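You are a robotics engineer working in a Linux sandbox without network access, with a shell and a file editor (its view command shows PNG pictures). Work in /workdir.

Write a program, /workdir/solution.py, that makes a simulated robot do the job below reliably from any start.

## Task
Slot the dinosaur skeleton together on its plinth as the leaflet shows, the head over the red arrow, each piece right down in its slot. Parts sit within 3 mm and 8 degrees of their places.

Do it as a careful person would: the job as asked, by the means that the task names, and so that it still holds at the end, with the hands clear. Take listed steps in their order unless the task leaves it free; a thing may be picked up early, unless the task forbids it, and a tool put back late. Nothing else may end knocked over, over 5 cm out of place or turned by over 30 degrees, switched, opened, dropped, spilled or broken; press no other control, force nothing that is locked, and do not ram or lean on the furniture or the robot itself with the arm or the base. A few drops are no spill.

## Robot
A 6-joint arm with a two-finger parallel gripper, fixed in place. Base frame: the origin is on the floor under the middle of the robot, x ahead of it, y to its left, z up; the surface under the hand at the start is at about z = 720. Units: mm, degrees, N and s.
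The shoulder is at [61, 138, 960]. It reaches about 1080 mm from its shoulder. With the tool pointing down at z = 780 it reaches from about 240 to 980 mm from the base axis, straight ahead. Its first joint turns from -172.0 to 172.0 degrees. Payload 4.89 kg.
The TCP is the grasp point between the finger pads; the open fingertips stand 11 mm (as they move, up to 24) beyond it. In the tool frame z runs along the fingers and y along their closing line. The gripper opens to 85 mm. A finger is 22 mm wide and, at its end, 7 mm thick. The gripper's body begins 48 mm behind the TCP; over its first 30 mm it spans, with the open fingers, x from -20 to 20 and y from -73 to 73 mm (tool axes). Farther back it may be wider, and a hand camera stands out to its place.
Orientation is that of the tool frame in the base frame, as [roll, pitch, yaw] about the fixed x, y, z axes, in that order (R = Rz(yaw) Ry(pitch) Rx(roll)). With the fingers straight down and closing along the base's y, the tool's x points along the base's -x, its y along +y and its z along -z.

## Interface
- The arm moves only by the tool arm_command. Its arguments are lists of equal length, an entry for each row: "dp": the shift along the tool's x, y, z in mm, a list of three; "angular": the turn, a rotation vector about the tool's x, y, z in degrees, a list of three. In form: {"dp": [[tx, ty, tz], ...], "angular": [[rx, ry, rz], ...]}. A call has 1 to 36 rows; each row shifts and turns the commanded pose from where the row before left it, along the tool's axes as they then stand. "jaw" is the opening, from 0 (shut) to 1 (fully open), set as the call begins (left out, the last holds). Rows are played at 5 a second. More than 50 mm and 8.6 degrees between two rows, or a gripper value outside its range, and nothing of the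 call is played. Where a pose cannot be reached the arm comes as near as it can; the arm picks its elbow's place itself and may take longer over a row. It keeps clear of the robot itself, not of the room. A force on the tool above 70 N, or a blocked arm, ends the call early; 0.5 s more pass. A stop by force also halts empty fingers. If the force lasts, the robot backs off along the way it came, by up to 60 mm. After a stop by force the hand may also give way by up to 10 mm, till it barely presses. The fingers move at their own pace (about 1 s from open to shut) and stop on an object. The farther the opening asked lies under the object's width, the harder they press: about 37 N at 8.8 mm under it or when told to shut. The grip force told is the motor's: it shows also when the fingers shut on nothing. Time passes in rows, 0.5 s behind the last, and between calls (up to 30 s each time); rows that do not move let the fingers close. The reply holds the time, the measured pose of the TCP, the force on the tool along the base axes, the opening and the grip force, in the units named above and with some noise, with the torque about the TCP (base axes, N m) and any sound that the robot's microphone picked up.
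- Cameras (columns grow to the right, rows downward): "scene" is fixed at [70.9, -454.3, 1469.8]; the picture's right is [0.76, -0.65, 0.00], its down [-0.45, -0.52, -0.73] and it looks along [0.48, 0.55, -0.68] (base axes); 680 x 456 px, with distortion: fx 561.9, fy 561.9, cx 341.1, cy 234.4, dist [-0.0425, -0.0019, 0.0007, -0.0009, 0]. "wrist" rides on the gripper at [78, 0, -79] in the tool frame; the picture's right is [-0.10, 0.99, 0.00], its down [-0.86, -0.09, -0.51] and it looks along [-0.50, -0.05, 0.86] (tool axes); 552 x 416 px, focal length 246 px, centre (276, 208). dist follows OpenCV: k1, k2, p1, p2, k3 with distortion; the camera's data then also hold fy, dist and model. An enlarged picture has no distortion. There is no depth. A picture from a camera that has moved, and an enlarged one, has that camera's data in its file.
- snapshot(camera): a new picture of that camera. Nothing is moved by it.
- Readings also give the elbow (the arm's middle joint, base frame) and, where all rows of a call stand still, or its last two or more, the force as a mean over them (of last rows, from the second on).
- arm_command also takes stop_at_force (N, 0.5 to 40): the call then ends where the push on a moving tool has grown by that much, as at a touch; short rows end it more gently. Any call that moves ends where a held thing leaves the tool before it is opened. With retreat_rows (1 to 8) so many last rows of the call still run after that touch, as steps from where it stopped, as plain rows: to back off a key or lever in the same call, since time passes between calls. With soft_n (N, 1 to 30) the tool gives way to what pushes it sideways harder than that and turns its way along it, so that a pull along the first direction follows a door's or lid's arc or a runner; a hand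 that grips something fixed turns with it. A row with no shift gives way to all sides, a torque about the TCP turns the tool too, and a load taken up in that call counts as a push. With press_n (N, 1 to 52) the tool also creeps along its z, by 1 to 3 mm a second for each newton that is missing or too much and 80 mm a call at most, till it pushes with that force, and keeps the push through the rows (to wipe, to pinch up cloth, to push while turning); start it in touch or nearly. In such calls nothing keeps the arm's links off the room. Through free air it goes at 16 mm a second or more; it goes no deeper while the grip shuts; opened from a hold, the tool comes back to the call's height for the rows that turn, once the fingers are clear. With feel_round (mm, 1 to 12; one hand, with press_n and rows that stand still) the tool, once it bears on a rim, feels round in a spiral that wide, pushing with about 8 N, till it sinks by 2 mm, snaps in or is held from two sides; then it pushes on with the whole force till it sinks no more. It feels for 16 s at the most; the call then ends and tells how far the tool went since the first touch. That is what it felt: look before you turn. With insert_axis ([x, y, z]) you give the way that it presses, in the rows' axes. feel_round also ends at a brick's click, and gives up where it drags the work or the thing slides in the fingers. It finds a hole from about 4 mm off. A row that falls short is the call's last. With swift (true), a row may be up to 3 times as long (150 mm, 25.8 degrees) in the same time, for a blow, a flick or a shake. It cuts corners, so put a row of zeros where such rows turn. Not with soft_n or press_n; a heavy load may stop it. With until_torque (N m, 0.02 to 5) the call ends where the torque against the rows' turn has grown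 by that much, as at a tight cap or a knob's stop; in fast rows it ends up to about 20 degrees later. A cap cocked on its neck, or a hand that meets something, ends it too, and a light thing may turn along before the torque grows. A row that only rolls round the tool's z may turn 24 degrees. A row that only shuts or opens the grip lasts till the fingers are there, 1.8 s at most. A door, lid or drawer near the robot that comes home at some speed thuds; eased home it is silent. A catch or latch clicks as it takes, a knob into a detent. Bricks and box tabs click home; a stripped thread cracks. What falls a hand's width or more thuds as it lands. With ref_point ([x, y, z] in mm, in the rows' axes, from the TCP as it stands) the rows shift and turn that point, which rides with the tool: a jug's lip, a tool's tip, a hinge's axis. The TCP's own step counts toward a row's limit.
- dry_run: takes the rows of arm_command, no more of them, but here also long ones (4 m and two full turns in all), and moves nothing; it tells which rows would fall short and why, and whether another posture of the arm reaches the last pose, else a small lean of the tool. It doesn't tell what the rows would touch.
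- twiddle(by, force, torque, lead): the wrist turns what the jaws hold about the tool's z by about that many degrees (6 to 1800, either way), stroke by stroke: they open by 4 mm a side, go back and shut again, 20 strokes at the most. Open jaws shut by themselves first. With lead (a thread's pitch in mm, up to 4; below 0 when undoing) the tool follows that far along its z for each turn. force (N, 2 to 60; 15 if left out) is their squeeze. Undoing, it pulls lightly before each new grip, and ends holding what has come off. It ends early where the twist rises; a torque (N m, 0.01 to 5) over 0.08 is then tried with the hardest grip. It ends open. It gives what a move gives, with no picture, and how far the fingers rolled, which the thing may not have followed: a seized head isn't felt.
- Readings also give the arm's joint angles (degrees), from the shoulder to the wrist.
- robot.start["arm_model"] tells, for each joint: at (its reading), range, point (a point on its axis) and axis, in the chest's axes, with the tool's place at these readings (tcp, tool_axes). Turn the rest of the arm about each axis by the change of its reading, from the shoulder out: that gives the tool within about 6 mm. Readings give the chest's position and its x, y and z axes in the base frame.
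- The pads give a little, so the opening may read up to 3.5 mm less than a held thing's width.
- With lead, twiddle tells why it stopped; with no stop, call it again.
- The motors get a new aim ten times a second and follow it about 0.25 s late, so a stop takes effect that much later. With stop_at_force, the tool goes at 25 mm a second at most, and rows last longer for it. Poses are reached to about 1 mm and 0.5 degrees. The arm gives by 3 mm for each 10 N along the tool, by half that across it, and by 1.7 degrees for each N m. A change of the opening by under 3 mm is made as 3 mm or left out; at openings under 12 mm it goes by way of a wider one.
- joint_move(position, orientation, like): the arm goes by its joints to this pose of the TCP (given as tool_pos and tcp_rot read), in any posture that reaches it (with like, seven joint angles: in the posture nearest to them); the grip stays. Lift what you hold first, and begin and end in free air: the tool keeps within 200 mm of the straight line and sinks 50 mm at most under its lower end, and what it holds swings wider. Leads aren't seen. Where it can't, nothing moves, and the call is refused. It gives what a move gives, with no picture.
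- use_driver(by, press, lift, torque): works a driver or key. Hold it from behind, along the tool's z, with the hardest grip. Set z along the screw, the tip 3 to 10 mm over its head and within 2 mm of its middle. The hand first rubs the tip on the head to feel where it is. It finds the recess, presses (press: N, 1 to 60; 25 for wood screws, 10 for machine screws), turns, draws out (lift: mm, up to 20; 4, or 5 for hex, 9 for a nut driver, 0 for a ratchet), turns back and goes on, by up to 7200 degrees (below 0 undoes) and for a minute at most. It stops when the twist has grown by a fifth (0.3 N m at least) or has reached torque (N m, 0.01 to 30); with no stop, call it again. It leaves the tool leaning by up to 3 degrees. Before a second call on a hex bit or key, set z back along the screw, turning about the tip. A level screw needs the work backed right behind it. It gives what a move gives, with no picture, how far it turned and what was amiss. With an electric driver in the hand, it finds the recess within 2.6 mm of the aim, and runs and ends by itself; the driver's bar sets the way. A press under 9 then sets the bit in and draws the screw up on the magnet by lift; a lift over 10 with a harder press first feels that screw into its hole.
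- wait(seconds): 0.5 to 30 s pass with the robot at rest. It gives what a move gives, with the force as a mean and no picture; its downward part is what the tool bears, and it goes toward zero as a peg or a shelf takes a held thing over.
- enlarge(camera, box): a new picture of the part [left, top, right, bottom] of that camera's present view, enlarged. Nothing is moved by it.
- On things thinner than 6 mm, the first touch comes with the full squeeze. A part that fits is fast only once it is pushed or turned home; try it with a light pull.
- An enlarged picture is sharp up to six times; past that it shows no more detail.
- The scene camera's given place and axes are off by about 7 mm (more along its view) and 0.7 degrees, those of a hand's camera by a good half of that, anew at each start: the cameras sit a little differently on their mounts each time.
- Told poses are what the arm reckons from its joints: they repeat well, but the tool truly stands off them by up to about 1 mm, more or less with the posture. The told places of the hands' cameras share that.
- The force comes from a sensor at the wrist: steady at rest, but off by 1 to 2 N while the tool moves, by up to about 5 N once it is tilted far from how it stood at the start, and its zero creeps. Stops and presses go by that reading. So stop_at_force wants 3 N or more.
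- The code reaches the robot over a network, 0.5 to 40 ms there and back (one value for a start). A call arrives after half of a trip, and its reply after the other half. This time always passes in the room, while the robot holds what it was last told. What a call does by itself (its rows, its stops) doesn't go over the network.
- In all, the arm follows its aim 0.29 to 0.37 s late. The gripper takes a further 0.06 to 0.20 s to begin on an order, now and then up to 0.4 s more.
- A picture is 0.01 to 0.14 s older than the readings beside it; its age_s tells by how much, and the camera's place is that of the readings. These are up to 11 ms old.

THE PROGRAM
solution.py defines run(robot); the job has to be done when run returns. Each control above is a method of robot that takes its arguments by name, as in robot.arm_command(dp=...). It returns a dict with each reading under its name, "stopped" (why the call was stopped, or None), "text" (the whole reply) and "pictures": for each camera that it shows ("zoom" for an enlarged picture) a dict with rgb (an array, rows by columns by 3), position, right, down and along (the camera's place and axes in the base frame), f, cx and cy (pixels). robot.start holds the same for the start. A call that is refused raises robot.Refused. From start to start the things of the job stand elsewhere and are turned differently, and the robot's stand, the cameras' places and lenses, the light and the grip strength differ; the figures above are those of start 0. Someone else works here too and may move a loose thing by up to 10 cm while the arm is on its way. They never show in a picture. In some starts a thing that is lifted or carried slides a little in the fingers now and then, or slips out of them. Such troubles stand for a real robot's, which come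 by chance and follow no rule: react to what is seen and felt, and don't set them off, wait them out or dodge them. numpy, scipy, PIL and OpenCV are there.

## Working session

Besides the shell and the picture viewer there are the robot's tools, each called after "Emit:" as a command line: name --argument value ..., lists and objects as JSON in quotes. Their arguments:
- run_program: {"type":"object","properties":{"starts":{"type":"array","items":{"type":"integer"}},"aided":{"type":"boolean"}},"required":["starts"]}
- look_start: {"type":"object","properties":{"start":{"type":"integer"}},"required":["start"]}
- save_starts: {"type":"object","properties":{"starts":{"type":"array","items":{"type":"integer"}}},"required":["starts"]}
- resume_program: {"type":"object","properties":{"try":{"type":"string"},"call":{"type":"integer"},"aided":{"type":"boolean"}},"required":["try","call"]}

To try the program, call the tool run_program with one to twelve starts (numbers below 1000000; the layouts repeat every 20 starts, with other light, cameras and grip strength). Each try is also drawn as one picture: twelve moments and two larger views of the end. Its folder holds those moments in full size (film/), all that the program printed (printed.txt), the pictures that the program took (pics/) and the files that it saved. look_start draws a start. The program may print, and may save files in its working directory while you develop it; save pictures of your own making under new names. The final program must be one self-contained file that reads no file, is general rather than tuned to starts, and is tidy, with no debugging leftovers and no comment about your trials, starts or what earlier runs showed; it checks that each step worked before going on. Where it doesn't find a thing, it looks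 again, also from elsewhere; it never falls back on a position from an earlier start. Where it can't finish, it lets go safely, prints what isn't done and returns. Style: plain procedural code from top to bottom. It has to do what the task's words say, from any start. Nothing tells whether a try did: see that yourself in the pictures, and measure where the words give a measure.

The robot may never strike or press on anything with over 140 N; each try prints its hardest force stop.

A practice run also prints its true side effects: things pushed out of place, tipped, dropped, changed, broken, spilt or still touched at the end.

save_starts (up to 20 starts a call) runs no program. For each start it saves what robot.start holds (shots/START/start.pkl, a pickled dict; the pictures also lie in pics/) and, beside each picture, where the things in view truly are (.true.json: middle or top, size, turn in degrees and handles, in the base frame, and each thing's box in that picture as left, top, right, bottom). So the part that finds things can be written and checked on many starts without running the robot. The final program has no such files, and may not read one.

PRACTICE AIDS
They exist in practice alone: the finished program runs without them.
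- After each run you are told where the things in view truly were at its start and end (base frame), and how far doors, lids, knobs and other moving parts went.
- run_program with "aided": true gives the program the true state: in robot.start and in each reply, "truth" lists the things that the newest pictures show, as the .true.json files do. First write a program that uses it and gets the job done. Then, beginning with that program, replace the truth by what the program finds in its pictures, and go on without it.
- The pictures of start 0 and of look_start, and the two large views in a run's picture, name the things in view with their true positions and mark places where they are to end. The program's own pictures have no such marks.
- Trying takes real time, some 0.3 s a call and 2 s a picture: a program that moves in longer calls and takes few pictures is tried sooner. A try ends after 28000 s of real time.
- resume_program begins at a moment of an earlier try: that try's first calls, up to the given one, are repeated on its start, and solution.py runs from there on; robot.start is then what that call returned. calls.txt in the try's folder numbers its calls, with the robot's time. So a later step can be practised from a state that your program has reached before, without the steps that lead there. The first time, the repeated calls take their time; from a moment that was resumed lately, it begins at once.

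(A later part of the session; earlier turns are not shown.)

```bash
cd /workdir && cat src/40_robot* src/50_calib* src/60_find* src/70_pick*
```

```text
# ---------------------------------------------------------------- the robot

def tool_pose(job):
    reading = job["reading"]
    axes = Rotation.from_euler("xyz", reading["tcp_rot"], degrees=True).as_matrix()
    return pose(axes, reading["tool_pos"])


def tool_yaw(tool):
    """The heading of a tool pose, whatever its lean."""
    axes = tool[:3, :3] * (-1, 1, -1)
    return np.degrees(np.arctan2(axes[1, 0] - axes[0, 1], axes[0, 0] + axes[1, 1]))


def path_between(start, end, step):
    """Poses from start to end, eased at both ends. The wrist never turns through the back."""
    yaws = tool_yaw(start), tool_yaw(end)
    first, last = (turn(-yaw * Z) @ pose(tool[:3, :3]) for yaw, tool in zip(yaws, (start, end)))
    lean, run = turn_of(inverse(first) @ last), end[:3, 3] - start[:3, 3]
    angle = abs(yaws[1] - yaws[0]) + np.linalg.norm(lean)
    count = max(int(np.ceil(max(np.linalg.norm(run) / step, angle / 8))), 1)
    paces = [1] * count if count < 2 or step < 10 else [0.4] + [1] * (count - 1) + [0.45, 0.15]
    return [shift(*(start[:3, 3] + share * run)) @ turn((yaws[0] + share * (yaws[1] - yaws[0])) * Z)
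            @ first @ turn(share * lean) for share in np.cumsum(paces) / count]


def move(job, *targets, step=40, settle=1, **options):
    """Moves the tool through the target poses; False if a force or a lost load stopped it."""
    poses = [tool_pose(job)]
    for target in targets:
        poses += path_between(poses[-1], target, step)
    poses += poses[-1:] * settle
    rows = [inverse(before) @ after for before, after in zip(poses, poses[1:])]
    for first in range(0, len(rows), 36):
        part = rows[first:first + 36]
        job["reading"] = job["robot"].arm_command(
            dp=[row[:3, 3].tolist() for row in part],
            angular=[turn_of(row).tolist() for row in part], **options)
        if job["reading"]["stopped"]:
            return False
    return True


def move_by(job, vector, **options):
    return move(job, shift(*vector) @ tool_pose(job), **options)


def clear_height(job):
    """The height of the TCP at which the fingers pass over the finished skeleton."""
    return work_frame(job)[2, 3] + SKELETON_HEIGHT * job["scale"] + 40


def travel(job, target, load=0.0, **options):
    """Goes to a pose up, across and down, with the fingers and their load clear of the skeleton."""
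    here = tool_pose(job)
    height = clear_height(job) + load
    if np.linalg.norm((target - here)[:2, 3]) < 3:
        return move(job, target, **options)
    corners = [shift(0, 0, height - end[2, 3]) @ end for end in (here, target)
               if end[2, 3] < height - 1]
    return move(job, *corners, target, **options)


def set_jaws(job, opening):
    move(job, settle=2, jaw=opening / 85)


def look(job, camera, points=None, margin=15):
    """A new view, enlarged on the given points; None if they are not in the camera's field."""
    robot, tool, mount = job["robot"], tool_pose(job), job["mounts"][camera]
    whole = robot.start["pictures"][camera]
    size = np.array(whole["rgb"].shape[1::-1])
    if points is None:
        picture = dict(robot.snapshot(camera=camera)["pictures"][camera])
        if picture.get("dist") is not None:
            f, cx, cy = picture["f"], picture["cx"], picture["cy"]
            matrix = np.array([[f, 0, cx], [0, f, cy], [0, 0, 1]])
            picture["rgb"] = cv2.undistort(picture["rgb"], matrix, np.array(picture["dist"]))
    else:
        told = tool @ job["hand camera"] if camera == "wrist" else told_pose(whole)
        lens = {"told": told, "mount": mount, "f": whole["f"], "centre": (whole["cx"], whole["cy"])}
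        pixels, depth = project(lens, points)
        border = margin * whole["f"] / depth.mean()
        low, high = np.clip([pixels.min(0) - border, pixels.max(0) + border], 0, size)
        if (high - low).min() < 8:
            return None
        least = max(1 / 6, whole["f"] / depth.mean() / 3)  # at most three pixels to the mm
        span = size * min(max(*(high - low) / size, least), 0.95)
        corner = np.clip((low + high - span) / 2, 0, size - span)
        box = [int(value) for value in (*corner, *(corner + span))]
        picture = robot.enlarge(camera=camera, box=box)["pictures"]["zoom"]
    return make_view(picture, mount, tool, job["reading"]["opening"])


def corners_of(job, body):
    """The corners of a body's outline in the base frame."""
    outline = KIT[body["kind"]]["outline"]
    return apply(placing_of(job, body, {"tool": tool_pose(job)}), np.c_[outline, 0 * outline[:, 0]])


# ---------------------------------------------------------------- the plinth and the cameras

def plinth_guesses(view, top):
    """Likely poses of the plinth, from matching its pattern in the view as seen from above."""
    cell, corner = 4.0, np.array([50.0, -850.0])
    columns, rows = np.meshgrid(np.arange(290), np.arange(425))
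    ground = np.dstack([corner[0] + cell * columns, corner[1] + cell * rows, 0 * rows + top])
    pixels = project(view, ground)[0]
    red, green, blue = np.log(read_pixels(view["rgb"], pixels) + 20).transpose(2, 0, 1)
    plan = np.dstack([green, 2 * (red - green), 2 * (green - blue)])
    plan[~in_picture(view, pixels)] = plan.mean((0, 1))
    offsets = np.dstack([*np.meshgrid(*[np.arange(-42, 43) * cell] * 2), np.zeros((85, 85))])
    found = []
    for yaw in range(0, 360, 4):
        x, y, _ = apply(turn(-yaw * Z), offsets).transpose(2, 0, 1)
        beyond = np.maximum(abs(x) - PLINTH_SIZE[0] / 2, abs(y) - PLINTH_SIZE[1] / 2)
        pattern = np.where(beyond[..., None] < 0, (0.8, 0.2, 0.7), 0.0)
        for place, width, length in PLINTH_SLOTS:
            pattern[(abs(x - place) < width * 0.6) & (abs(y) < length / 2)] = (-0.2, 0.2, 0.5)
        pattern[(x > ARROW[0][0]) & (1.5 * abs(y) < ARROW[1][0] - x)] = (0.0, 1.8, 0.3)
        pattern = (pattern - pattern[beyond < 20].mean(0)) * (beyond < 20)[..., None]
        scores = cv2.matchTemplate(plan, pattern.astype(np.float32), cv2.TM_CCOEFF_NORMED)
        _, score, _, at = cv2.minMaxLoc(scores)
        middle = corner + cell * (np.array(at) + 42)
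        found.append((score, shift(*middle, top - PLINTH_SIZE[2] / 2) @ turn(yaw * Z)))
    peaks = [found[k] for k in range(len(found))
             if found[k][0] >= max(found[(k + n) % len(found)][0] for n in range(-4, 5))]
    return [guess for _, guess in sorted(peaks, key=lambda peak: -peak[0])[:4]]


def plinth_colour(job, plinth, view, points):
    """The median colour at some points of the plinth's top."""
    points = np.c_[points, np.full(len(points), PLINTH_SIZE[2] / 2)]
    pixels = project(view, apply(placing_of(job, plinth, view), points))[0]
    return np.median(look_up(view["rgb"], pixels), 0)


def fit_plinth(job, guess, view, span):
    """The plinth as one view alone places it, or None if it does not show there."""
    plinth = {"kind": "plinth", "pose": guess}
    align(job, plinth, [view], [span, span, span, 0, 0, 4], count=5000)
    refine(job, [plinth], [view], [free(plinth, [30, 30, 30, 1, 1, 3])], (8, 6, 4, 3, 2, 2))
    return plinth if support(job, plinth, [view]) > 0.6 else None


def spot_plinth(job, camera, top):
    """Looks for the plinth, with its red arrow, anywhere in a camera's field.

    One view cannot tell size from distance, so the plinth is taken to be at the height top.
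    """
    whole = look(job, camera)
    for guess in plinth_guesses(whole, top):
        view = look(job, camera, corners_of(job, {"kind": "plinth", "pose": guess}), margin=50)
        plinth = view and fit_plinth(job, guess, view, 25)
        if plinth:
            arrow = np.mean(ARROW, 0) + 0.3 * (ARROW - np.mean(ARROW, 0))
            here, there = (plinth_colour(job, plinth, view, way * arrow) + 5 for way in (1, -1))
            if here[0] / here[1] > 1.25 * there[0] / there[1]:
                eye, middle = camera_pose(view)[:3, 3], plinth["pose"][:3, 3]
                ratio = (eye[2] - top + PLINTH_SIZE[2] / 2) / (eye[2] - middle[2])
                plinth["pose"][:3, 3] = eye + ratio * (middle - eye)
                job["scale"] *= ratio
                return plinth
    return None


def find_plinth(job):
    """Finds the plinth with either camera, moving the arm about if it does not show."""
    for bearing in (None, 0, 35, -35, 65, -65):
        if bearing is not None:
            move(job, turn(bearing * Z) @ pointing_down((520, 0, PLINTH_TOP_GUESS + 340), 0))
        for camera in ("scene", "wrist"):
            plinth = spot_plinth(job, camera, PLINTH_TOP_GUESS)
            if plinth:
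                return plinth
    return None


def work_frame(job):
    """A frame on the board under the plinth: x across it, away from the robot, and z up."""
    plinth = job["plinth"]["pose"]
    across = plinth[:3, 1] * np.sign(plinth[:2, 1] @ plinth[:2, 3])
    foot = plinth[:3, 3] - job["scale"] * PLINTH_SIZE[2] / 2 * Z
    return shift(*foot) @ turn(heading(across) * Z)


def plinth_matches(job, views, span):
    """The plinth's edges in each view that shows it, wherever the camera's error puts them."""
    plinth = job["plinth"]
    fits = [(fit_plinth(job, plinth["pose"], view, span), view) for view in views if view]
    return [dict(match_edges(job, fit, view, 2), body=plinth) for fit, view in fits if fit]


def calibrate_hand_camera(job):
    """Finds the hand camera's mounting error, the plinth's pose and the kit's size together."""
    plinth, mount, work = job["plinth"], job["mounts"]["wrist"], work_frame(job)
    stations = [((0, 0, 240), 0, (0, 0)), ((0, 25, 175), 75, (0, 0)), ((0, 0, 190), 20, (20, 0)),
                ((25, 0, 190), 0, (0, 18)), ((-50, 0, 180), 0, (0, -18)),
                ((0, 0, 190), -20, (-20, 0)), ((0, -25, 175), -75, (0, 0)),
                ((0, 0, 150), 0, (0, 0))]
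    views = []
    for position, yaw, lean in stations:
        move(job, work @ pointing_down(position, yaw) @ turn([*lean, 0]), settle=2)
        views.append(look(job, "wrist", corners_of(job, plinth), margin=30))
    matches = plinth_matches(job, views, 35)
    if len(matches) < 6:
        return False
    plinth["pose"] = shift(*plinth["pose"][:3, 3]) @ turn(heading(plinth["pose"][:3, 0]) * Z)
    freedoms = [free(plinth, [50, 50, 50, 0.05, 0.05, 10]), free(mount, [8, 8, 8, 1, 1, 1])]
    for softness in (60, 15, 4):
        solve(job, matches, [dict(f, spread=f["spread"] * softness ** 0.5) for f in freedoms],
              softness, fit_scale=True)
    views = [match["view"] for match in matches]
    refine(job, [plinth], views, freedoms, fit_scale=True)
    return support(job, plinth, views) > 0.75


def calibrate_scene_camera(job, views):
    """Corrects the scene camera's pose so that it sees the plinth where the hand camera does."""
    plinth, mount = job["plinth"], job["mounts"]["scene"]
    matches = plinth_matches(job, views, 35)
    if not matches:
        return False
    freedoms = [free(mount, [10, 10, 15, 1, 1, 1])]
    for softness in (60, 15, 4):
        solve(job, matches, freedoms, softness)
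    views = [match["view"] for match in matches]
    refine(job, [plinth], views, freedoms)
    return support(job, plinth, views) > 0.55


# ---------------------------------------------------------------- finding loose pieces

def colour_mask(view, kind):
    """Where a view has the colour of a kind of piece."""
    if "hsv" not in view:
        view["hsv"] = cv2.cvtColor(cv2.GaussianBlur(view["rgb"], (0, 0), 0.8) / 255,
                                   cv2.COLOR_RGB2HSV)
    hue, saturation, _ = view["hsv"].transpose(2, 0, 1)
    hue_from, hue_to, palest, deepest = COLOURS[kind]
    return ((hue - hue_from) % 360 <= hue_to - hue_from) & (palest <= saturation) & (
        saturation <= deepest)


def colour_share(job, body, views):
    """The share of a body's visible face that has its colour, and the share that is visible."""
    shape, hits, counts = KIT[body["kind"]], 0, []
    for view in views:
        placing = placing_of(job, body, view)
        side = np.sign(apply(np.linalg.inv(placing), camera_pose(view)[:3, 3])[2])
        points = apply(placing, shape["face"] + side * (shape["half"] + 0.1) * Z)
        points = points[unhidden(job, body, view, points)]
        hits += look_up(colour_mask(view, body["kind"]), project(view, points)[0]).sum()
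        counts.append(len(points))
    return hits / max(sum(counts), 1), max(counts) / len(shape["face"])


def survey(job):
    """Pictures the whole board and notes, for a grid of points, what the views agree on there."""
    work, views, plinth_views = work_frame(job), [], []
    stations = np.array([-300, -150, 0, 150, 300])
    if apply(inverse(work), tool_pose(job)[:3, 3])[1] > 0:
        stations = -stations
    for along in stations:
        travel(job, work @ pointing_down((-20 if abs(along) == 150 else 20, along, 225), 0),
               settle=2, jaw=1)
        views.append(look(job, "wrist"))
        if abs(along) == 300:
            far_half = [(x, y, z) for x in (-140, 160) for y in (0, -1.3 * along) for z in (0, 90)]
            views.append(look(job, "scene", apply(work, far_half)))
            plinth_views.append(look(job, "scene", corners_of(job, job["plinth"]), margin=40))
    job["scene usable"] = job.get("scene usable") or calibrate_scene_camera(job, plinth_views)
    views = [view for view in views
             if view and (job["scene usable"] or view["mount"] is job["mounts"]["wrist"])]
    grid = work @ shift(*GRID_CORNER)
    seen, edges = np.full(GRID_SIZE, 0.3, np.float32), np.zeros(GRID_SIZE, np.float32)
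    colours = {kind: np.zeros(GRID_SIZE, np.uint8) for kind in COLOURS}
    layer = GRID_CELL * np.indices((*GRID_SIZE[:2], 1)).reshape(3, -1).T
    for view in views:
        distances = edge_distances(view).astype(np.float32).min(2)
        masks = sum(colour_mask(view, kind).astype(int) << n for n, kind in enumerate(COLOURS))
        open_field = clear_of_hand(view)
        for level in range(GRID_SIZE[2]):
            points = apply(grid, layer + level * GRID_CELL * Z).reshape(*GRID_SIZE[:2], 3)
            pixels, depth = project(view, points)
            shows = in_picture(view, pixels) & look_up(open_field, pixels / 8)
            gap = look_up(distances, pixels) * depth / view["f"]
            bits = look_up(masks, pixels) * shows
            seen[..., level] += shows
            edges[..., level] += shows * np.clip(1.3 - gap / 3.5, 0, 1)
            for n, kind in enumerate(COLOURS):
                colours[kind][..., level] += bits >> n & 1 > 0
    job["survey"] = {"views": views, "grid": grid, "edges": edges / seen, "pieces": {},
                     "colours": {kind: count / seen for kind, count in colours.items()}}


def clear_of_hand(view):
    """A mask, at an eighth of the view's size, of what the gripper leaves free."""
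    rows, columns = np.indices(np.array(view["rgb"].shape[:2]) // 8 + 1)
    rays = (8 * np.c_[columns.ravel(), rows.ravel()] - view["centre"]) / view["f"]
    points = apply(camera_pose(view), 3000 * np.c_[rays, np.ones(len(rays))])
    eye = camera_pose(view)[:3, 3]
    hidden = [hidden_by(shape, placing, points, eye) for shape, placing in view["hand"]]
    return ~np.any(hidden, 0).reshape(rows.shape)


def piece_guesses(job, kind, posture, count):
    """The likeliest poses, by the survey, of a piece that rests on the board in this posture."""
    shape, found = KIT[kind], job["survey"]
    pad = int(230 / GRID_CELL)
    colour, edges = (np.pad(volume, ((pad, pad), (pad, pad), (0, 0))).transpose(2, 0, 1).copy()
                     for volume in (found["colours"][kind], found["edges"]))
    rim = shape["edges"][np.random.default_rng(0).permutation(len(shape["edges"]))[:90]]
    face = shape["face"][:50]
    around = np.vstack([face[:20] + 13 * Z, face[20:40] - 13 * Z, rim[:30, 0] + 7 * rim[:30, 3]])

    def mean_at(volume, placing, points):
        cells = np.round(apply(placing, points * job["scale"]) / GRID_CELL).astype(int)
        cells = cells[(cells[:, 2] >= 0) & (cells[:, 2] < GRID_SIZE[2])]
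        return sum(volume[z, pad + x:pad + x + GRID_SIZE[0], pad + y:pad + y + GRID_SIZE[1]]
                   for x, y, z in cells) / len(cells)

    symmetric = kind != "backbone" and posture[2, 1] > 0.9
    yaws = np.arange(0, 180 if symmetric else 360, 1.0 if kind == "backbone" else 6.0)
    guesses = []
    for yaw in yaws:
        placing = turn(yaw * Z) @ posture
        scores = (mean_at(edges, placing, rim[:, 0]) + 0.7 * mean_at(colour, placing, face)
                  - 0.5 * mean_at(colour, placing, around))
        peaks = np.argwhere(scores >= cv2.dilate(scores, np.ones((7, 7))))
        for x, y in peaks[np.argsort(-scores[tuple(peaks.T)])[:count]]:
            place = found["grid"] @ shift(x * GRID_CELL, y * GRID_CELL, 0)
            guesses.append((scores[x, y], place @ placing))
    distinct = []
    for _, guess in sorted(guesses, key=lambda entry: -entry[0]):
        if len(distinct) < count and all(distance(kind, guess, other) > 14 for other in distinct):
            distinct.append(guess)
    return distinct


def distance(kind, first, second):
    """How far apart two poses put a piece's outline, at most; its symmetry is allowed for."""
    outline = np.c_[KIT[kind]["outline"], 0 * KIT[kind]["outline"][:, 0]]
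    ways = [1] if kind in ("backbone", "plinth") else [1, -1]
    return min(np.linalg.norm(apply(first, outline) - apply(second, outline * (way, 1, 1)),
                              axis=1).max() for way in ways)


def standing(job, kind):
    """The posture of a piece that stands on its edge, on the board or in a rack."""
    return shift(0, 0, 2 - KIT[kind]["low"][1] * job["scale"]) @ turn(90 * X)


def fit_loose(job, piece, views, span):
    """Fits a piece on the board near its last pose, and says how well it shows there (0 to 1)."""
    long = piece["kind"] == "backbone"
    piece["hidden below"] = work_frame(job)[2, 3] + (0 if long else RACK_HEIGHT * job["scale"])
    align(job, piece, views, [span, 2.5, span, 0, 1.5 if long else 8, 0])
    refine(job, [piece], views, [free(piece, [5, 2, 5, 1, 5, 0.7])])
    return support(job, piece, views) * min(0.5 + colour_share(job, piece, views)[0], 1)


def loose_pieces(job, kind):
    """What the survey shows that may be a loose piece of this kind, the clearest first."""
    found = [{"kind": kind, "pose": guess}
             for guess in piece_guesses(job, kind, standing(job, kind), 6)]
    for piece in found:
        piece["merit"] = fit_loose(job, piece, job["survey"]["views"], 7)
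    distinct = []
    for piece in sorted(found, key=lambda piece: -piece["merit"]):
        if all(distance(kind, piece["pose"], other["pose"]) > 20 for other in distinct):
            distinct.append(piece)
    return distinct


def grip_yaw(job, place):
    """The tool's heading that closes the jaws on the faces of an upright plate."""
    ahead = heading(work_frame(job)[:3, 0])
    return ahead + wrapped(2 * (heading(place[:3, 2]) + 90 - ahead)) / 2


def inspect(job, piece):
    """Measures a loose piece from both sides; False if it is not there."""
    middle, normal = corners_of(job, piece).mean(0), piece["pose"][:3, 2] * (1, 1, 0)
    middle[2] = clear_height(job)
    if normal @ (tool_pose(job)[:3, 3] - middle) < 0:
        normal = -normal
    yaw = heading(work_frame(job)[:3, 0])
    piece["views"] = []
    for way in (1, -1):
        travel(job, pointing_down(middle + 85 * way * normal, yaw) @ shift(30, 0, 0), settle=2,
               jaw=1)
        piece["views"].append(look(job, "wrist", corners_of(job, piece), margin=20))
    merit = fit_loose(job, piece, piece["views"], 8)
    note("inspect", piece["kind"], piece["merit"], merit, six(piece["pose"]), bodies=[piece], views=piece["views"], job=job)  #D
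    return merit > 0.6


def find_piece(job, kind):
    """A loose piece of this kind, measured from close by; the board is surveyed anew if need be."""
    for attempt, least in enumerate((0.55, 0.45)):
        if attempt:
            survey(job)
        candidates = job["survey"]["pieces"]
        if kind not in candidates:
            candidates[kind] = loose_pieces(job, kind)
        while candidates[kind] and candidates[kind][0]["merit"] > least:
            piece = candidates[kind].pop(0)
            if inspect(job, piece):
                return piece
    return None


# ---------------------------------------------------------------- taking a piece

def holding(job):
    return 2 < job["reading"]["opening"] < 9


def hip_of(job, leg):
    """The end of a placed leg's slot."""
    return apply(placing_of(job, leg, None), crossings(leg["kind"], 0).max() * Y)


def seat_of(job, piece):
    """Where a piece is to end, given where the parts beneath it now stand."""
    kind, along, scale = piece["kind"], piece["along"], job["scale"]
    built = {body["kind"]: body["pose"] for body in job["skeleton"]}
    floor = built["plinth"] @ shift(0, 0, (PLINTH_SIZE[2] / 2 - PLINTH_SLOT_DEPTH) * scale)
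    if kind in LEGS:
        return floor @ shift(along * scale, 0, 0) @ pose(np.c_[Y, Z, X])
    if kind == "backbone":
        hip = scale * crossings("foreleg", 0).max()
        fore, hind = apply(inverse(floor), [hip_of(job, leg) for leg in job["skeleton"][1:3]])
        along, across, _ = (fore + hind) / 2
        place = shift(0 if "backbone" in built else along, across, hip)
        return floor @ place @ turn(heading(fore - hind) * Z) @ turn(90 * X)
    foot = crossings("backbone", along).max() - crossings(kind, 0).min()
    return built["backbone"] @ shift(along * scale, foot * scale, 0) @ turn(90 * Y)


def clashes(job, tool, opening):
    """How many edge samples of the skeleton lie in, or very near, the hand at this pose."""
    points = np.vstack([apply(placing_of(job, body, None), KIT[body["kind"]]["edges"][:, 0])
                        for body in job["skeleton"]])
    count = 0
    for shape, placing in hand_plates(tool, opening, 2.0):
        local = apply(inverse(placing), points)
        count += inside(shape, local[abs(local[:, 2]) < shape["half"]]).sum()
    return count


def grip_from_above(point, yaw, lean=0):
    """The tool pose that has the fingertips at a point when they are shut on a plate."""
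    return pointing_down(point, yaw) @ turn(lean * Y) @ shift(0, 0, -fingertip_reach(THICKNESS))


def plan_grip(job, piece):
    """The tool pose for taking a standing piece by its faces, clear of the skeleton."""
    yaw = grip_yaw(job, piece["pose"])
    if piece["kind"] == "backbone":
        swing = heading(seat_of(job, piece)[:3, 0]) - heading(piece["pose"][:3, 0])
        yaw = min(yaw, wrapped(yaw + 180), key=lambda a: max(abs(a), abs(wrapped(a + swing))))
    grips = [grip_from_above(apply(placing_of(job, piece, None), (x, y, 0)), yaw, lean)
             for lean in (0, -15, 15, -30, 30) for x, y in GRIPS[piece["kind"]]]
    return min(grips, key=lambda tool: clashes(job, tool, 22))


def between_pads(tool, place):
    """A piece's pose in the tool frame once the pads have squared and centred it."""
    held = inverse(tool) @ place
    normal, up = Y * np.sign(held[1, 2]), unit(held[:3, 1] * (1, 0, 1))
    return pose(np.c_[np.cross(up, normal), up, normal], held[:3, 3] * (1, 0, 1))


def take(job, piece):
    """Grips a standing piece and lifts it out of its rack; False if it is not in the hand then."""
    above = shift(0, 0, corners_of(job, piece)[:, 2].max() - plan_grip(job, piece)[2, 3] + 34)
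    travel(job, above @ plan_grip(job, piece), settle=2, jaw=22 / 85)
    view = look(job, "wrist", corners_of(job, piece))
    refine(job, [piece], piece["views"] + [view], [free(piece, [2, 1, 2, 1, 2, 0.7])], (6, 4, 2))
    note("pregrasp", support(job, piece, [view]), six(piece["pose"]), bodies=[piece], views=[view], job=job)  #D
    seen = dict(piece)
    refine(job, [seen], [view], [free(seen, [1, 1, 1, 1, 1, 0.7])], (4, 2))
    note("  seen", support(job, seen, [view]), distance(piece["kind"], seen["pose"], piece["pose"]), colour_share(job, seen, [view]))  #D
    if support(job, seen, [view]) < 0.3:
        return False
    grip = plan_grip(job, piece)
    if move(job, above @ grip, grip, step=5, stop_at_force=6):
        set_jaws(job, 0)
    note("grip", job["reading"]["opening"], job["reading"]["gripper_force"], job["reading"]["force"], six(inverse(grip) @ tool_pose(job)))  #D
    if not holding(job):
        set_jaws(job, 22)
        move(job, above @ grip)
        return False
    in_hand = between_pads(tool_pose(job), piece["pose"])
    across = job["plinth"]["pose"][:3, 1]
    away = across * np.sign(across @ (grip - job["plinth"]["pose"])[:3, 3])
    move(job, shift(0, 0, 24) @ grip, shift(*(30 * Z + 12 * away)) @ grip, step=8, settle=2)
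    note("lift", job["reading"]["opening"], (tool_pose(job) - grip)[2, 3], (job["reading"]["stopped"] or "")[:60])  #D
    if holding(job):
        piece.update(pose=in_hand, held=True)
    return holding(job)
```

```bash
cd /workdir && cat src/80_place* src/90_run* && cat dev/build.sh dev/note.py dev/rec.py dev/replay.py dev/x0.py dev/x1.py dev/x2.py dev/state.py
```

```text
# ---------------------------------------------------------------- measuring the skeleton

def both_views(job, points, margin):
    cameras = ["wrist", "scene"] if job["scene usable"] else ["wrist"]
    return [view for view in (look(job, camera, points, margin) for camera in cameras) if view]


def carry_along(job, number, before):
    """Moves the later parts of the skeleton as this part has moved from the pose before."""
    for body in job["skeleton"][number + 1:]:
        if not body["held"]:
            body["pose"] = job["skeleton"][number]["pose"] @ inverse(before) @ body["pose"]


def locate_plinth(job):
    """Measures the plinth anew, since it stands loose; False if it does not show near its place."""
    plinth, before = job["plinth"], job["plinth"]["pose"]
    views = both_views(job, corners_of(job, plinth), 20)
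    align(job, plinth, views, [8, 8, 0, 0, 0, 3], count=1500)
    refine(job, [plinth], views, [free(plinth, [3, 3, 0.3, 0.01, 0.01, 2]),
                                  free(job["mounts"]["scene"], [0.4, 0.4, 0.4, 1e-3, 1e-3, 1e-3])])
    carry_along(job, 0, before)
    note("plinth", [support(job, plinth, [v]) for v in views], six(inverse(before) @ plinth["pose"])[[0, 1, 2, 5]], bodies=[plinth], views=views, job=job)  #D
    return support(job, plinth, views) > 0.5


def overhangs(piece):
    """Whether a piece's place is beyond the legs, so that a push on it rocks the backbone."""
    return abs(piece["along"]) > LEG_PLACE


def hip_at(job, end):
    """The backbone's joint with a leg, in the backbone's axes; end is positive toward the head."""
    return np.sign(end) * LEG_PLACE * job["scale"] * X


def follow_backbone(job, end, rock=4):
    """Refits the backbone, which may have rocked by so many degrees on the leg at one end."""
    backbone = job["skeleton"][3]
    before, hip = backbone["pose"], hip_at(job, end)
    views = both_views(job, corners_of(job, backbone), 10 + 2 * rock)
    align(job, backbone, views, rock * np.array([0.6, 0.2, 0, 0, 0.2, 1]), hip, count=200 * rock)
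    refine(job, [backbone], views, [free(backbone, [2, 0.7, 0.2, 0.5, 0.5, 2], hip)], (4, 2, 2))
    carry_along(job, 3, before)
    note("    bb", off_seat(job, backbone, hip), off_seat(job, backbone, -hip), [support(job, backbone, [v]) for v in views], bodies=[backbone], views=views, job=job)  #D
    return views


def measure_joint(job, piece):
    """Measures how the piece sits in the fingers, and the parts beneath that it slots into."""
    bearers = job["skeleton"][1:3] if piece["kind"] == "backbone" else job["skeleton"][3:4]
    corners = corners_of(job, piece)
    views = both_views(job, np.vstack([corners, corners - 35 * Z]), 20)
    pads = apply(inverse(piece["pose"]), 15 * Z)
    _b = [b["pose"] for b in [piece] + bearers]  #D
    align(job, piece, views[1:], [5, 5, 0, 0, 0, 8], pads)
    freedoms = [free(piece, [3, 3, 0.3, 0.3, 0.15, 3], pads)]
    freedoms += [free(body, [0.5, 0.2, 0.3, 0.8, 0.15, 0.15]) for body in bearers]
    refine(job, [piece] + bearers, views, freedoms, (6, 4, 3, 2, 2))
    for b, b0 in zip([piece] + bearers, _b): note("joint", b["kind"], [support(job, b, [v]) for v in views], six(inverse(b0) @ b["pose"]))  #D
    note(None, bodies=[piece] + bearers, views=views, job=job)  #D


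def joint_of(job, piece):
    """The point, in a piece's axes, that comes to bear on its seat."""
    if piece["kind"] in (*LEGS, "backbone"):
        return np.zeros(3)
    return crossings(piece["kind"], 0).min() * job["scale"] * Y


def off_seat(job, piece, point=None):
    """How far a piece's joint stands from its seat: sideways, up the slot and out of its plane."""
    point = joint_of(job, piece) if point is None else point
    place = tool_pose(job) @ piece["pose"] if piece["held"] else piece["pose"]
    return apply(inverse(seat_of(job, piece)) @ place, point) - point


# ---------------------------------------------------------------- slotting a piece in

def tool_for(job, piece, height):
    """The tool pose that holds a piece so far over its seat; a symmetric one may face either way."""
    place = seat_of(job, piece) @ shift(0, height, 0)
    turns = (0,) if piece["kind"] == "backbone" else (0, 180)
    ahead = heading(work_frame(job)[:3, 0])
    return min((place @ turn(angle * Y) @ inverse(piece["pose"]) for angle in turns),
               key=lambda tool: abs(wrapped(tool_yaw(tool) - ahead)))


def load_on(job, piece):
    """The force on the held piece, in the axes of its seat."""
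    return (job["reading"]["force"] - job["idle force"]) @ seat_of(job, piece)[:3, :3]


def _state(job, piece, what):  #D
    note("  " + what, off_seat(job, piece), load_on(job, piece), np.degrees(seat_of(job, piece)[2, 2]), (job["reading"]["stopped"] or "")[:50])  #D
def enter_plinth(job, piece):
    """Gets a leg's feet into their slot, which has no lead-in; False if they stay on its rim.

    The leg leans, so that the low edge of its feet dips into the slot. Under a light push it slides
    up to the slot's wall and is then righted.
    """
    rim = PLINTH_SLOT_DEPTH * job["scale"]
    mouth = tool_for(job, piece, rim + 1.5) @ piece["pose"]
    rows = [(-1.8, 10)] * 5 + [(offset, 10) for offset in np.linspace(-1.2, 4, 9)]
    rows += zip(np.linspace(4, 0.5, 11), np.linspace(10, 0, 11))
    poses = [mouth @ shift(0, 0, offset) @ turn(lean * X) @ inverse(piece["pose"])
             for offset, lean in rows]
    move(job, poses[0], step=5)
    move(job, *poses[1:], settle=3, press_n=4.5)
    _state(job, piece, "enter")  #D
    return off_seat(job, piece)[1] < rim - 1.5


def enter_joint(job, piece):
    """Lowers the held piece halfway into its joint; False if it meets the rim instead."""
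    move(job, tool_for(job, piece, JOINT_DEPTH + 3), step=5)
    move(job, tool_for(job, piece, 13), step=1.5, stop_at_force=12)
    _state(job, piece, "enter")  #D
    return off_seat(job, piece)[1] < 18


def stroke(job, piece, depth):
    """Moves the held piece so far down its slot, giving way to side loads.

    Where the push rocks the backbone, the hand leans and shifts with it, or the piece would jam.
    """
    tool, seat = tool_pose(job), seat_of(job, piece)
    joint, across = apply(tool @ piece["pose"], joint_of(job, piece)), seat[:3, 0]
    aside, lean = np.clip(0.2 * load_on(job, piece), -0.8, 0.8), 0
    if overhangs(piece):
        swing = off_seat(job, job["skeleton"][3], piece["along"] * X)[2]
        aside += np.clip([0.5 * swing, 0, -0.7 * off_seat(job, piece)[2]], -1.5, 1.5)
        lean = across @ turn_of(tool_for(job, piece, 0) @ inverse(tool))
    step = seat[:3, :3] @ (aside[0], -depth, aside[2])
    move(job, shift(*(joint + step)) @ turn(lean * across) @ shift(*-joint) @ tool)


def push_home(job, piece):
    """Pushes the held piece down its tight slot in short strokes, until it bears on its seat."""
    longest, deepest, hardest = (2.2, -0.3, 17) if overhangs(piece) else (2.5, -1.2, 25)
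    last_gap = last_push = np.inf
    for _ in range(40):
        push = load_on(job, piece)[1]
        if push * (abs(piece["along"]) - LEG_PLACE) > ROCKING_TORQUE:
            follow_backbone(job, piece["along"])
        _state(job, piece, "push")  #D
        gap = off_seat(job, piece)[1]
        bears = gap < 1.3 and last_gap - gap < 0.4 and (push > last_push + 1 or overhangs(piece))
        if bears or gap < deepest or push > hardest or not holding(job):
            return
        stroke(job, piece, np.clip(gap, 1.2, longest))
        last_gap, last_push = gap, push


def ease_off(job, piece):
    """Takes the push off a seated piece, and leads a rocked backbone back down to its other leg."""
    if not overhangs(piece):
        move_by(job, ARM_GIVE * max(load_on(job, piece)[1] - 4, 0) * Z)
        return
    backbone, relief = job["skeleton"][3], shift(0, 0, ARM_GIVE * (load_on(job, piece)[1] - 1))
    before, seat = backbone["pose"], seat_of(job, backbone)
    rock = np.clip(0.7 * turn_of(inverse(seat) @ before)[2], -5.5, 5.5)
    backbone["pose"] = nudged(seat, np.array([0, 0, 0, 0, 0, rock]), hip_at(job, piece["along"]))
    carry_along(job, 3, before)
    move(job, relief @ backbone["pose"] @ inverse(before) @ tool_pose(job), step=1.5)
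    _state(job, piece, "ease")  #D


def free_opening(piece):
    """How far the jaws can open round a piece that stands among its neighbours."""
    return 10 if piece["kind"].endswith("rib") else 13


def let_go(job, piece):
    """Leaves a piece in its slot and draws the fingers off it."""
    piece.update(pose=tool_pose(job) @ piece["pose"], held=False)
    set_jaws(job, free_opening(piece))
    move_by(job, 45 * piece["pose"][:3, 1], step=8, settle=0)


def slot_in(job, piece):
    """Carries the held piece to its slot, pushes it home and lets go; False if it is not in."""
    hover = JOINT_DEPTH + 14
    load = tool_pose(job)[2, 3] - corners_of(job, piece)[:, 2].min() - 20
    job["bodies"] = job["skeleton"] + [piece]
    travel(job, tool_for(job, piece, hover), load, settle=2)
    for _ in range(3):
        if not holding(job):
            note("LOST", job["reading"]["text"])  #D
            break
        job["idle force"] = np.array(job["reading"]["force"])
        locate_plinth(job)
        measure_joint(job, piece)
        if (enter_plinth if piece["kind"] in LEGS else enter_joint)(job, piece):
            push_home(job, piece)
            ease_off(job, piece)
            let_go(job, piece)
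            job["skeleton"].append(piece)
            break
        move(job, tool_for(job, piece, hover), step=5, settle=2)
    job["bodies"] = job["skeleton"]
    return not piece["held"]


# ---------------------------------------------------------------- checking and pressing home

def close_on(job, grip, opening):
    """Goes down to a grip on the skeleton and shuts the jaws; False if they hold nothing then."""
    travel(job, grip @ shift(0, 0, -40), settle=2, jaw=opening / 85)
    job["idle force"] = np.array(job["reading"]["force"])
    if move(job, grip, step=3, stop_at_force=5):
        set_jaws(job, 0)
    note("  regrip", job["reading"]["opening"], job["reading"]["force"])  #D
    if not holding(job):
        set_jaws(job, opening)
        move(job, grip @ shift(0, 0, -45), step=8, settle=2)
    return holding(job)


def hover_over(job, along):
    """Brings the hand camera over a place along the skeleton."""
    x, y, _ = apply(job["plinth"]["pose"], along * job["scale"] * X)
    ahead = heading(work_frame(job)[:3, 0])
    travel(job, pointing_down((x, y, clear_height(job)), ahead), settle=2)


def reseat_backbone(job, end, views):
    """Grips the backbone's top edge over one leg, guides it into that leg and pushes it down."""
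    backbone, leg, scale = job["skeleton"][3], job["skeleton"][1 if end > 0 else 2], job["scale"]
    place, seat, hip = backbone["pose"], seat_of(job, backbone), hip_at(job, end)
    align(job, leg, views, [0, 0, 0, 6, 0, 0], count=100)
    refine(job, [leg], views, [free(leg, [0.1, 0.1, 0.2, 3, 0.2, 0.05])])
    astray = (hip_of(job, leg) - apply(place, hip - 11 * scale * Y)) * (1, 1, 0)
    aside, gap, _ = off_seat(job, backbone, hip)
    note("  leg", off_seat(job, leg, 92 * Y), astray, [support(job, leg, [v]) for v in views], bodies=[leg], views=views, job=job)  #D
    grip = grip_from_above(apply(place, hip + 16 * scale * Y), grip_yaw(job, place))
    if close_on(job, grip, 26):
        if gap > 9:
            move(job, shift(0, 0, 2) @ grip, shift(*(astray + 2 * Z)) @ grip, step=1.5)
            move(job, shift(*(astray + (7 - gap) * Z)) @ grip, step=1.2, stop_at_force=8)
        home = seat @ shift(-np.clip(aside / 2, -0.8, 0.8), 0, 0) @ inverse(place) @ grip
        note("  entered", (tool_pose(job) - home)[:3, 3], job["reading"]["force"], (job["reading"]["stopped"] or "")[:50])  #D
        move(job, shift(0, 0, -5.5) @ home, step=1.2, stop_at_force=18)
        note("  reseat", (tool_pose(job) - home)[:3, 3], job["reading"]["force"], (job["reading"]["stopped"] or "")[:50])  #D
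        ease_off(job, backbone)
        set_jaws(job, 20)


def settle_backbone(job, end):
    """Sees that the backbone is right down in both legs, with these upright; False if it is not."""
    backbone = job["skeleton"][3]
    for allowed in (1.2, 1.2, 1.4, 1.6, 2.0, 2.5):
        hover_over(job, -30 * np.sign(end))
        locate_plinth(job)
        views = follow_backbone(job, end, 10)
        offsets = {end: off_seat(job, backbone, hip_at(job, end)) for end in (1, -1)}
        higher = max(offsets, key=lambda end: offsets[end][1])
        note("BACK", *offsets.values())  #D
        if abs(offsets[higher][0]) < allowed and offsets[higher][1] < allowed:
            return True
        reseat_backbone(job, higher, views)
    return False


def measure_placed(job, piece):
    """Measures a placed piece against the part that it slots into; False if it does not show."""
    hover_over(job, piece["along"] + 60 * np.sign(piece["along"]))
    bearer, joint = job["skeleton"][0 if piece["kind"] in LEGS else 3], joint_of(job, piece)
    piece["pose"] = seat_of(job, piece) @ shift(0, max(off_seat(job, piece)[1], 0), 0)
    views = [dict(view, mount=dict(view["mount"]))
             for view in both_views(job, corners_of(job, piece), 40)]
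    cameras = [free(view["mount"], [0.7, 0.7, 0.4, 1e-3, 1e-3, 1e-3]) for view in views]
    refine(job, [bearer], views, cameras, (4, 2))
    align(job, piece, views, [0, 5, 0.5, 5, 2, 2], joint, count=1500)
    refine(job, [bearer, piece], views, [free(piece, [0.2, 2, 0.3, 2, 1.5, 1.5], joint), *cameras])
    note("CHECK", piece["kind"], off_seat(job, piece), turn_of(inverse(seat_of(job, piece)) @ piece["pose"]), [support(job, piece, [v]) for v in views], bodies=[piece, bearer], views=views, job=job)  #D
    return max(support(job, piece, [view]) for view in views) > 0.45


def settle_piece(job, piece):
    """Sees that a placed piece is right down, and pushes again if not; False if it stays proud."""
    kind, along = piece["kind"], piece["along"]
    if kind == "backbone":
        return settle_backbone(job, 1)
    for allowed in (1.8, 2.0, 2.3, 2.6):
        if overhangs(piece) and not settle_backbone(job, along):
            return False
        measure_placed(job, piece)
        if off_seat(job, piece)[1] < allowed:
            return True
        point = apply(placing_of(job, piece, None), (*GRIPS[kind][0], 0))
        if close_on(job, grip_from_above(point, grip_yaw(job, piece["pose"])), free_opening(piece)):
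            piece.update(pose=between_pads(tool_pose(job), piece["pose"]), held=True)
            push_home(job, piece)
            ease_off(job, piece)
            let_go(job, piece)
    return False


# ---------------------------------------------------------------- the job

def add_piece(job, kind, along):
    """Finds a piece of this kind and slots it in at its place; False if that cannot be done."""
    piece = None
    for _ in range(6):
        if not (piece and inspect(job, piece)):
            piece = find_piece(job, kind)
        if not piece:
            return False
        piece["along"] = along
        if take(job, piece):
            if slot_in(job, piece):
                return settle_piece(job, piece)
            if holding(job):
                return False
            piece = None
    return False


def run(robot):
    job = {"robot": robot, "reading": robot.start, "scale": 1.0, "bodies": [],
           "mounts": {"wrist": {"pose": pose()}, "scene": {"pose": pose()}}}
    globals()["JOB"] = job  #D
    job["hand camera"] = inverse(tool_pose(job)) @ told_pose(robot.start["pictures"]["wrist"])
    job["plinth"] = find_plinth(job)
    calibrate_hand_camera(job)
    job["bodies"] = job["skeleton"] = [job["plinth"]]
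    survey(job)
    note("scale", 1000 * job["scale"], "permille", job["scene usable"], six(job["plinth"]["pose"]))  #D
    for kind, along in STEPS:
        if not add_piece(job, kind, along):
            print("Not done:", kind)
            return
    move_by(job, 80 * Z)
#!/bin/bash
cd /workdir
if [ "$1" = final ]; then cat src/*.py | grep -v '#D$' > solution.py
else cat src/*.py dev/note.py "$@" dev/rec.py > solution.py; fi
python3 -m py_compile solution.py
python3 dev/lint.py "$1"

# ---- dev notes
import os as _os
_NOTE={'n':0,'dir':None,'quiet':False}
draw=globals().get("draw")
def _fmt(v):
    if isinstance(v,(float,np.floating)): return f'{v:.2f}'
    if isinstance(v,(list,tuple,np.ndarray)): return '['+' '.join(_fmt(x) for x in v)+']'
    return str(v)
def note(*a,bodies=None,views=None,job=None,truth=None):
    n=getattr(globals().get('JOB',{}).get('robot'),'n',0)
    if a[0] is not None:
        line=f'{n} '+' '.join(_fmt(v) for v in a)
        if _NOTE['dir']:
            if not _NOTE['quiet']: print(line)
        else: open('notes.txt','a').write(line+'\n')
    if views and _NOTE['dir']:
        for k,v in enumerate(views): cv2.imwrite(f"{_NOTE['dir']}/{n:03d}_{a[0] or 'joint'}_{k}.png",draw(job,v,bodies))

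# ---- dev recorder
import pickle as _pk, time as _tm, traceback as _tb
np.set_printoptions(precision=2,suppress=True,linewidth=200)
def six(T): return np.r_[T[:3,3],turn_of(T)]
def _pack(r):
    r=dict(r); r['pictures']={k:dict(p,rgb=cv2.imencode('.png',p['rgb'],[cv2.IMWRITE_PNG_COMPRESSION,1])[1]) for k,p in r.get('pictures',{}).items()}; return r
class _Rec:
    def __init__(s,robot):
        s._r=robot; s.start=robot.start; s.Refused=robot.Refused; s.f=open('rec.pkl','wb'); _pk.dump(('start',{},_pack(robot.start)),s.f); s.n=0
    def __getattr__(s,name):
        def call(**kw):
            r=getattr(s._r,name)(**kw); s.n+=1; _pk.dump((name,kw,_pack(r)),s.f); s.f.flush(); return r
        return call
_run=run
def run(robot):
    t=_tm.process_time()
    try: _run(_Rec(robot))
    except Exception: print(_tb.format_exc())
    print('cpu',round(_tm.process_time()-t))
exec(open('/workdir/dev/lib.py').read())
exec(open('/workdir/dev/note.py').read())
import os,shutil
for _f in os.environ.get("X","").split(): exec(open("/workdir/dev/"+_f+".py").read())
def replay(d,upto=None,quiet=False):
    shutil.rmtree('/workdir/tmp/ov',ignore_errors=True); os.makedirs('/workdir/tmp/ov'); _NOTE.update(dir='/workdir/tmp/ov',quiet=quiet)
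    try: run(Replay(d,upto))
    except EndOfRec: pass
    return JOB
if __name__=='__main__' and len(sys.argv)>1 and sys.argv[0].endswith('replay.py'):
    replay(sys.argv[1],int(sys.argv[2]) if len(sys.argv)>2 else None,len(sys.argv)>3)
def _load(robot):
    import pickle
    job=pickle.load(open('/workdir/tmp/state.pkl','rb')); job['reading']=robot.start; robot.start=job['start']; job['robot']=robot; globals()['JOB']=job
    return job
def run(robot):
    job=_load(robot); piece=job['piece']
    job['bodies']=job['skeleton']
    if not (slot_in(job,piece) and settle_piece(job,piece)): return print('failed')
    for kind, along in STEPS[len(job['skeleton'])-1:]:
        if not add_piece(job, kind, along): return print("Not done:", kind)
    move_by(job, 80 * Z)
def run(robot):
    job = {"robot": robot, "reading": robot.start, "scale": 1.0, "bodies": [],
           "mounts": {"wrist": {"pose": pose()}, "scene": {"pose": pose()}}}
    globals()["JOB"] = job
    job["hand camera"] = inverse(tool_pose(job)) @ told_pose(robot.start["pictures"]["wrist"])
    job["plinth"] = find_plinth(job)
    calibrate_hand_camera(job)
    job["bodies"] = job["skeleton"] = [job["plinth"]]
    survey(job)
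    note("scale", 1000 * job["scale"], "permille")
    y=job['plinth']['pose'][1,3]
    kinds=['foreleg','large rib','tail bone','frill','small rib'] if y>0 else ['hind leg','medium rib','horns','backbone','tail bone']
    rng=np.random.default_rng(int(abs(y)))
    for kind in kinds:
        piece=find_piece(job,kind); piece['along']=0
        if kind=='backbone': job['skeleton']=job['skeleton']+[{'kind':k,'along':a,'pose':seat_of(job,{'kind':k,'along':a})} for k,a in STEPS[:2]]
        if take(job,piece):
            W=work_frame(job)
            move_by(job,W[:3,:3]@(rng.uniform(0,25) if kind not in('frill','backbone') else -10,rng.uniform(-25,25),rng.uniform(20,90)))
            if kind=='backbone': move(job,tool_pose(job)@turn(15*X))
            set_jaws(job,40); move_by(job,60*Z)
        job['skeleton']=job['bodies']
    survey(job)
    note('surveyed')
    for rows in ({'dp':[[0,0,20]],'angular':[[0,0,0]]},{'dp':[[0,0,0],[0,0,0]],'angular':[[0,0,150],[0,0,150]]},{'dp':[[-900,0,0]],'angular':[[0,0,0]]}):
        r=robot.dry_run(**rows); print({k:v for k,v in r.items() if k!='pictures'})
exec(open('/workdir/dev/replay.py').read())
job=replay(sys.argv[1],int(sys.argv[2]),True)
st={k:job[k] for k in job if k not in('robot','survey','reading')}
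for b in job['bodies']: b.pop('views',None)
st['piece']=job['bodies'][-1]; st['start']=job['robot'].start
st['survey']={'pieces':job['survey']['pieces']}
for kind in {k for k,_ in STEPS[len(job['skeleton']):]}:
    if kind not in st['survey']['pieces']: st['survey']['pieces'][kind]=loose_pieces(dict(job,bodies=job['skeleton']),kind)
pickle.dump(st,open('/workdir/tmp/state.pkl','wb'))
```

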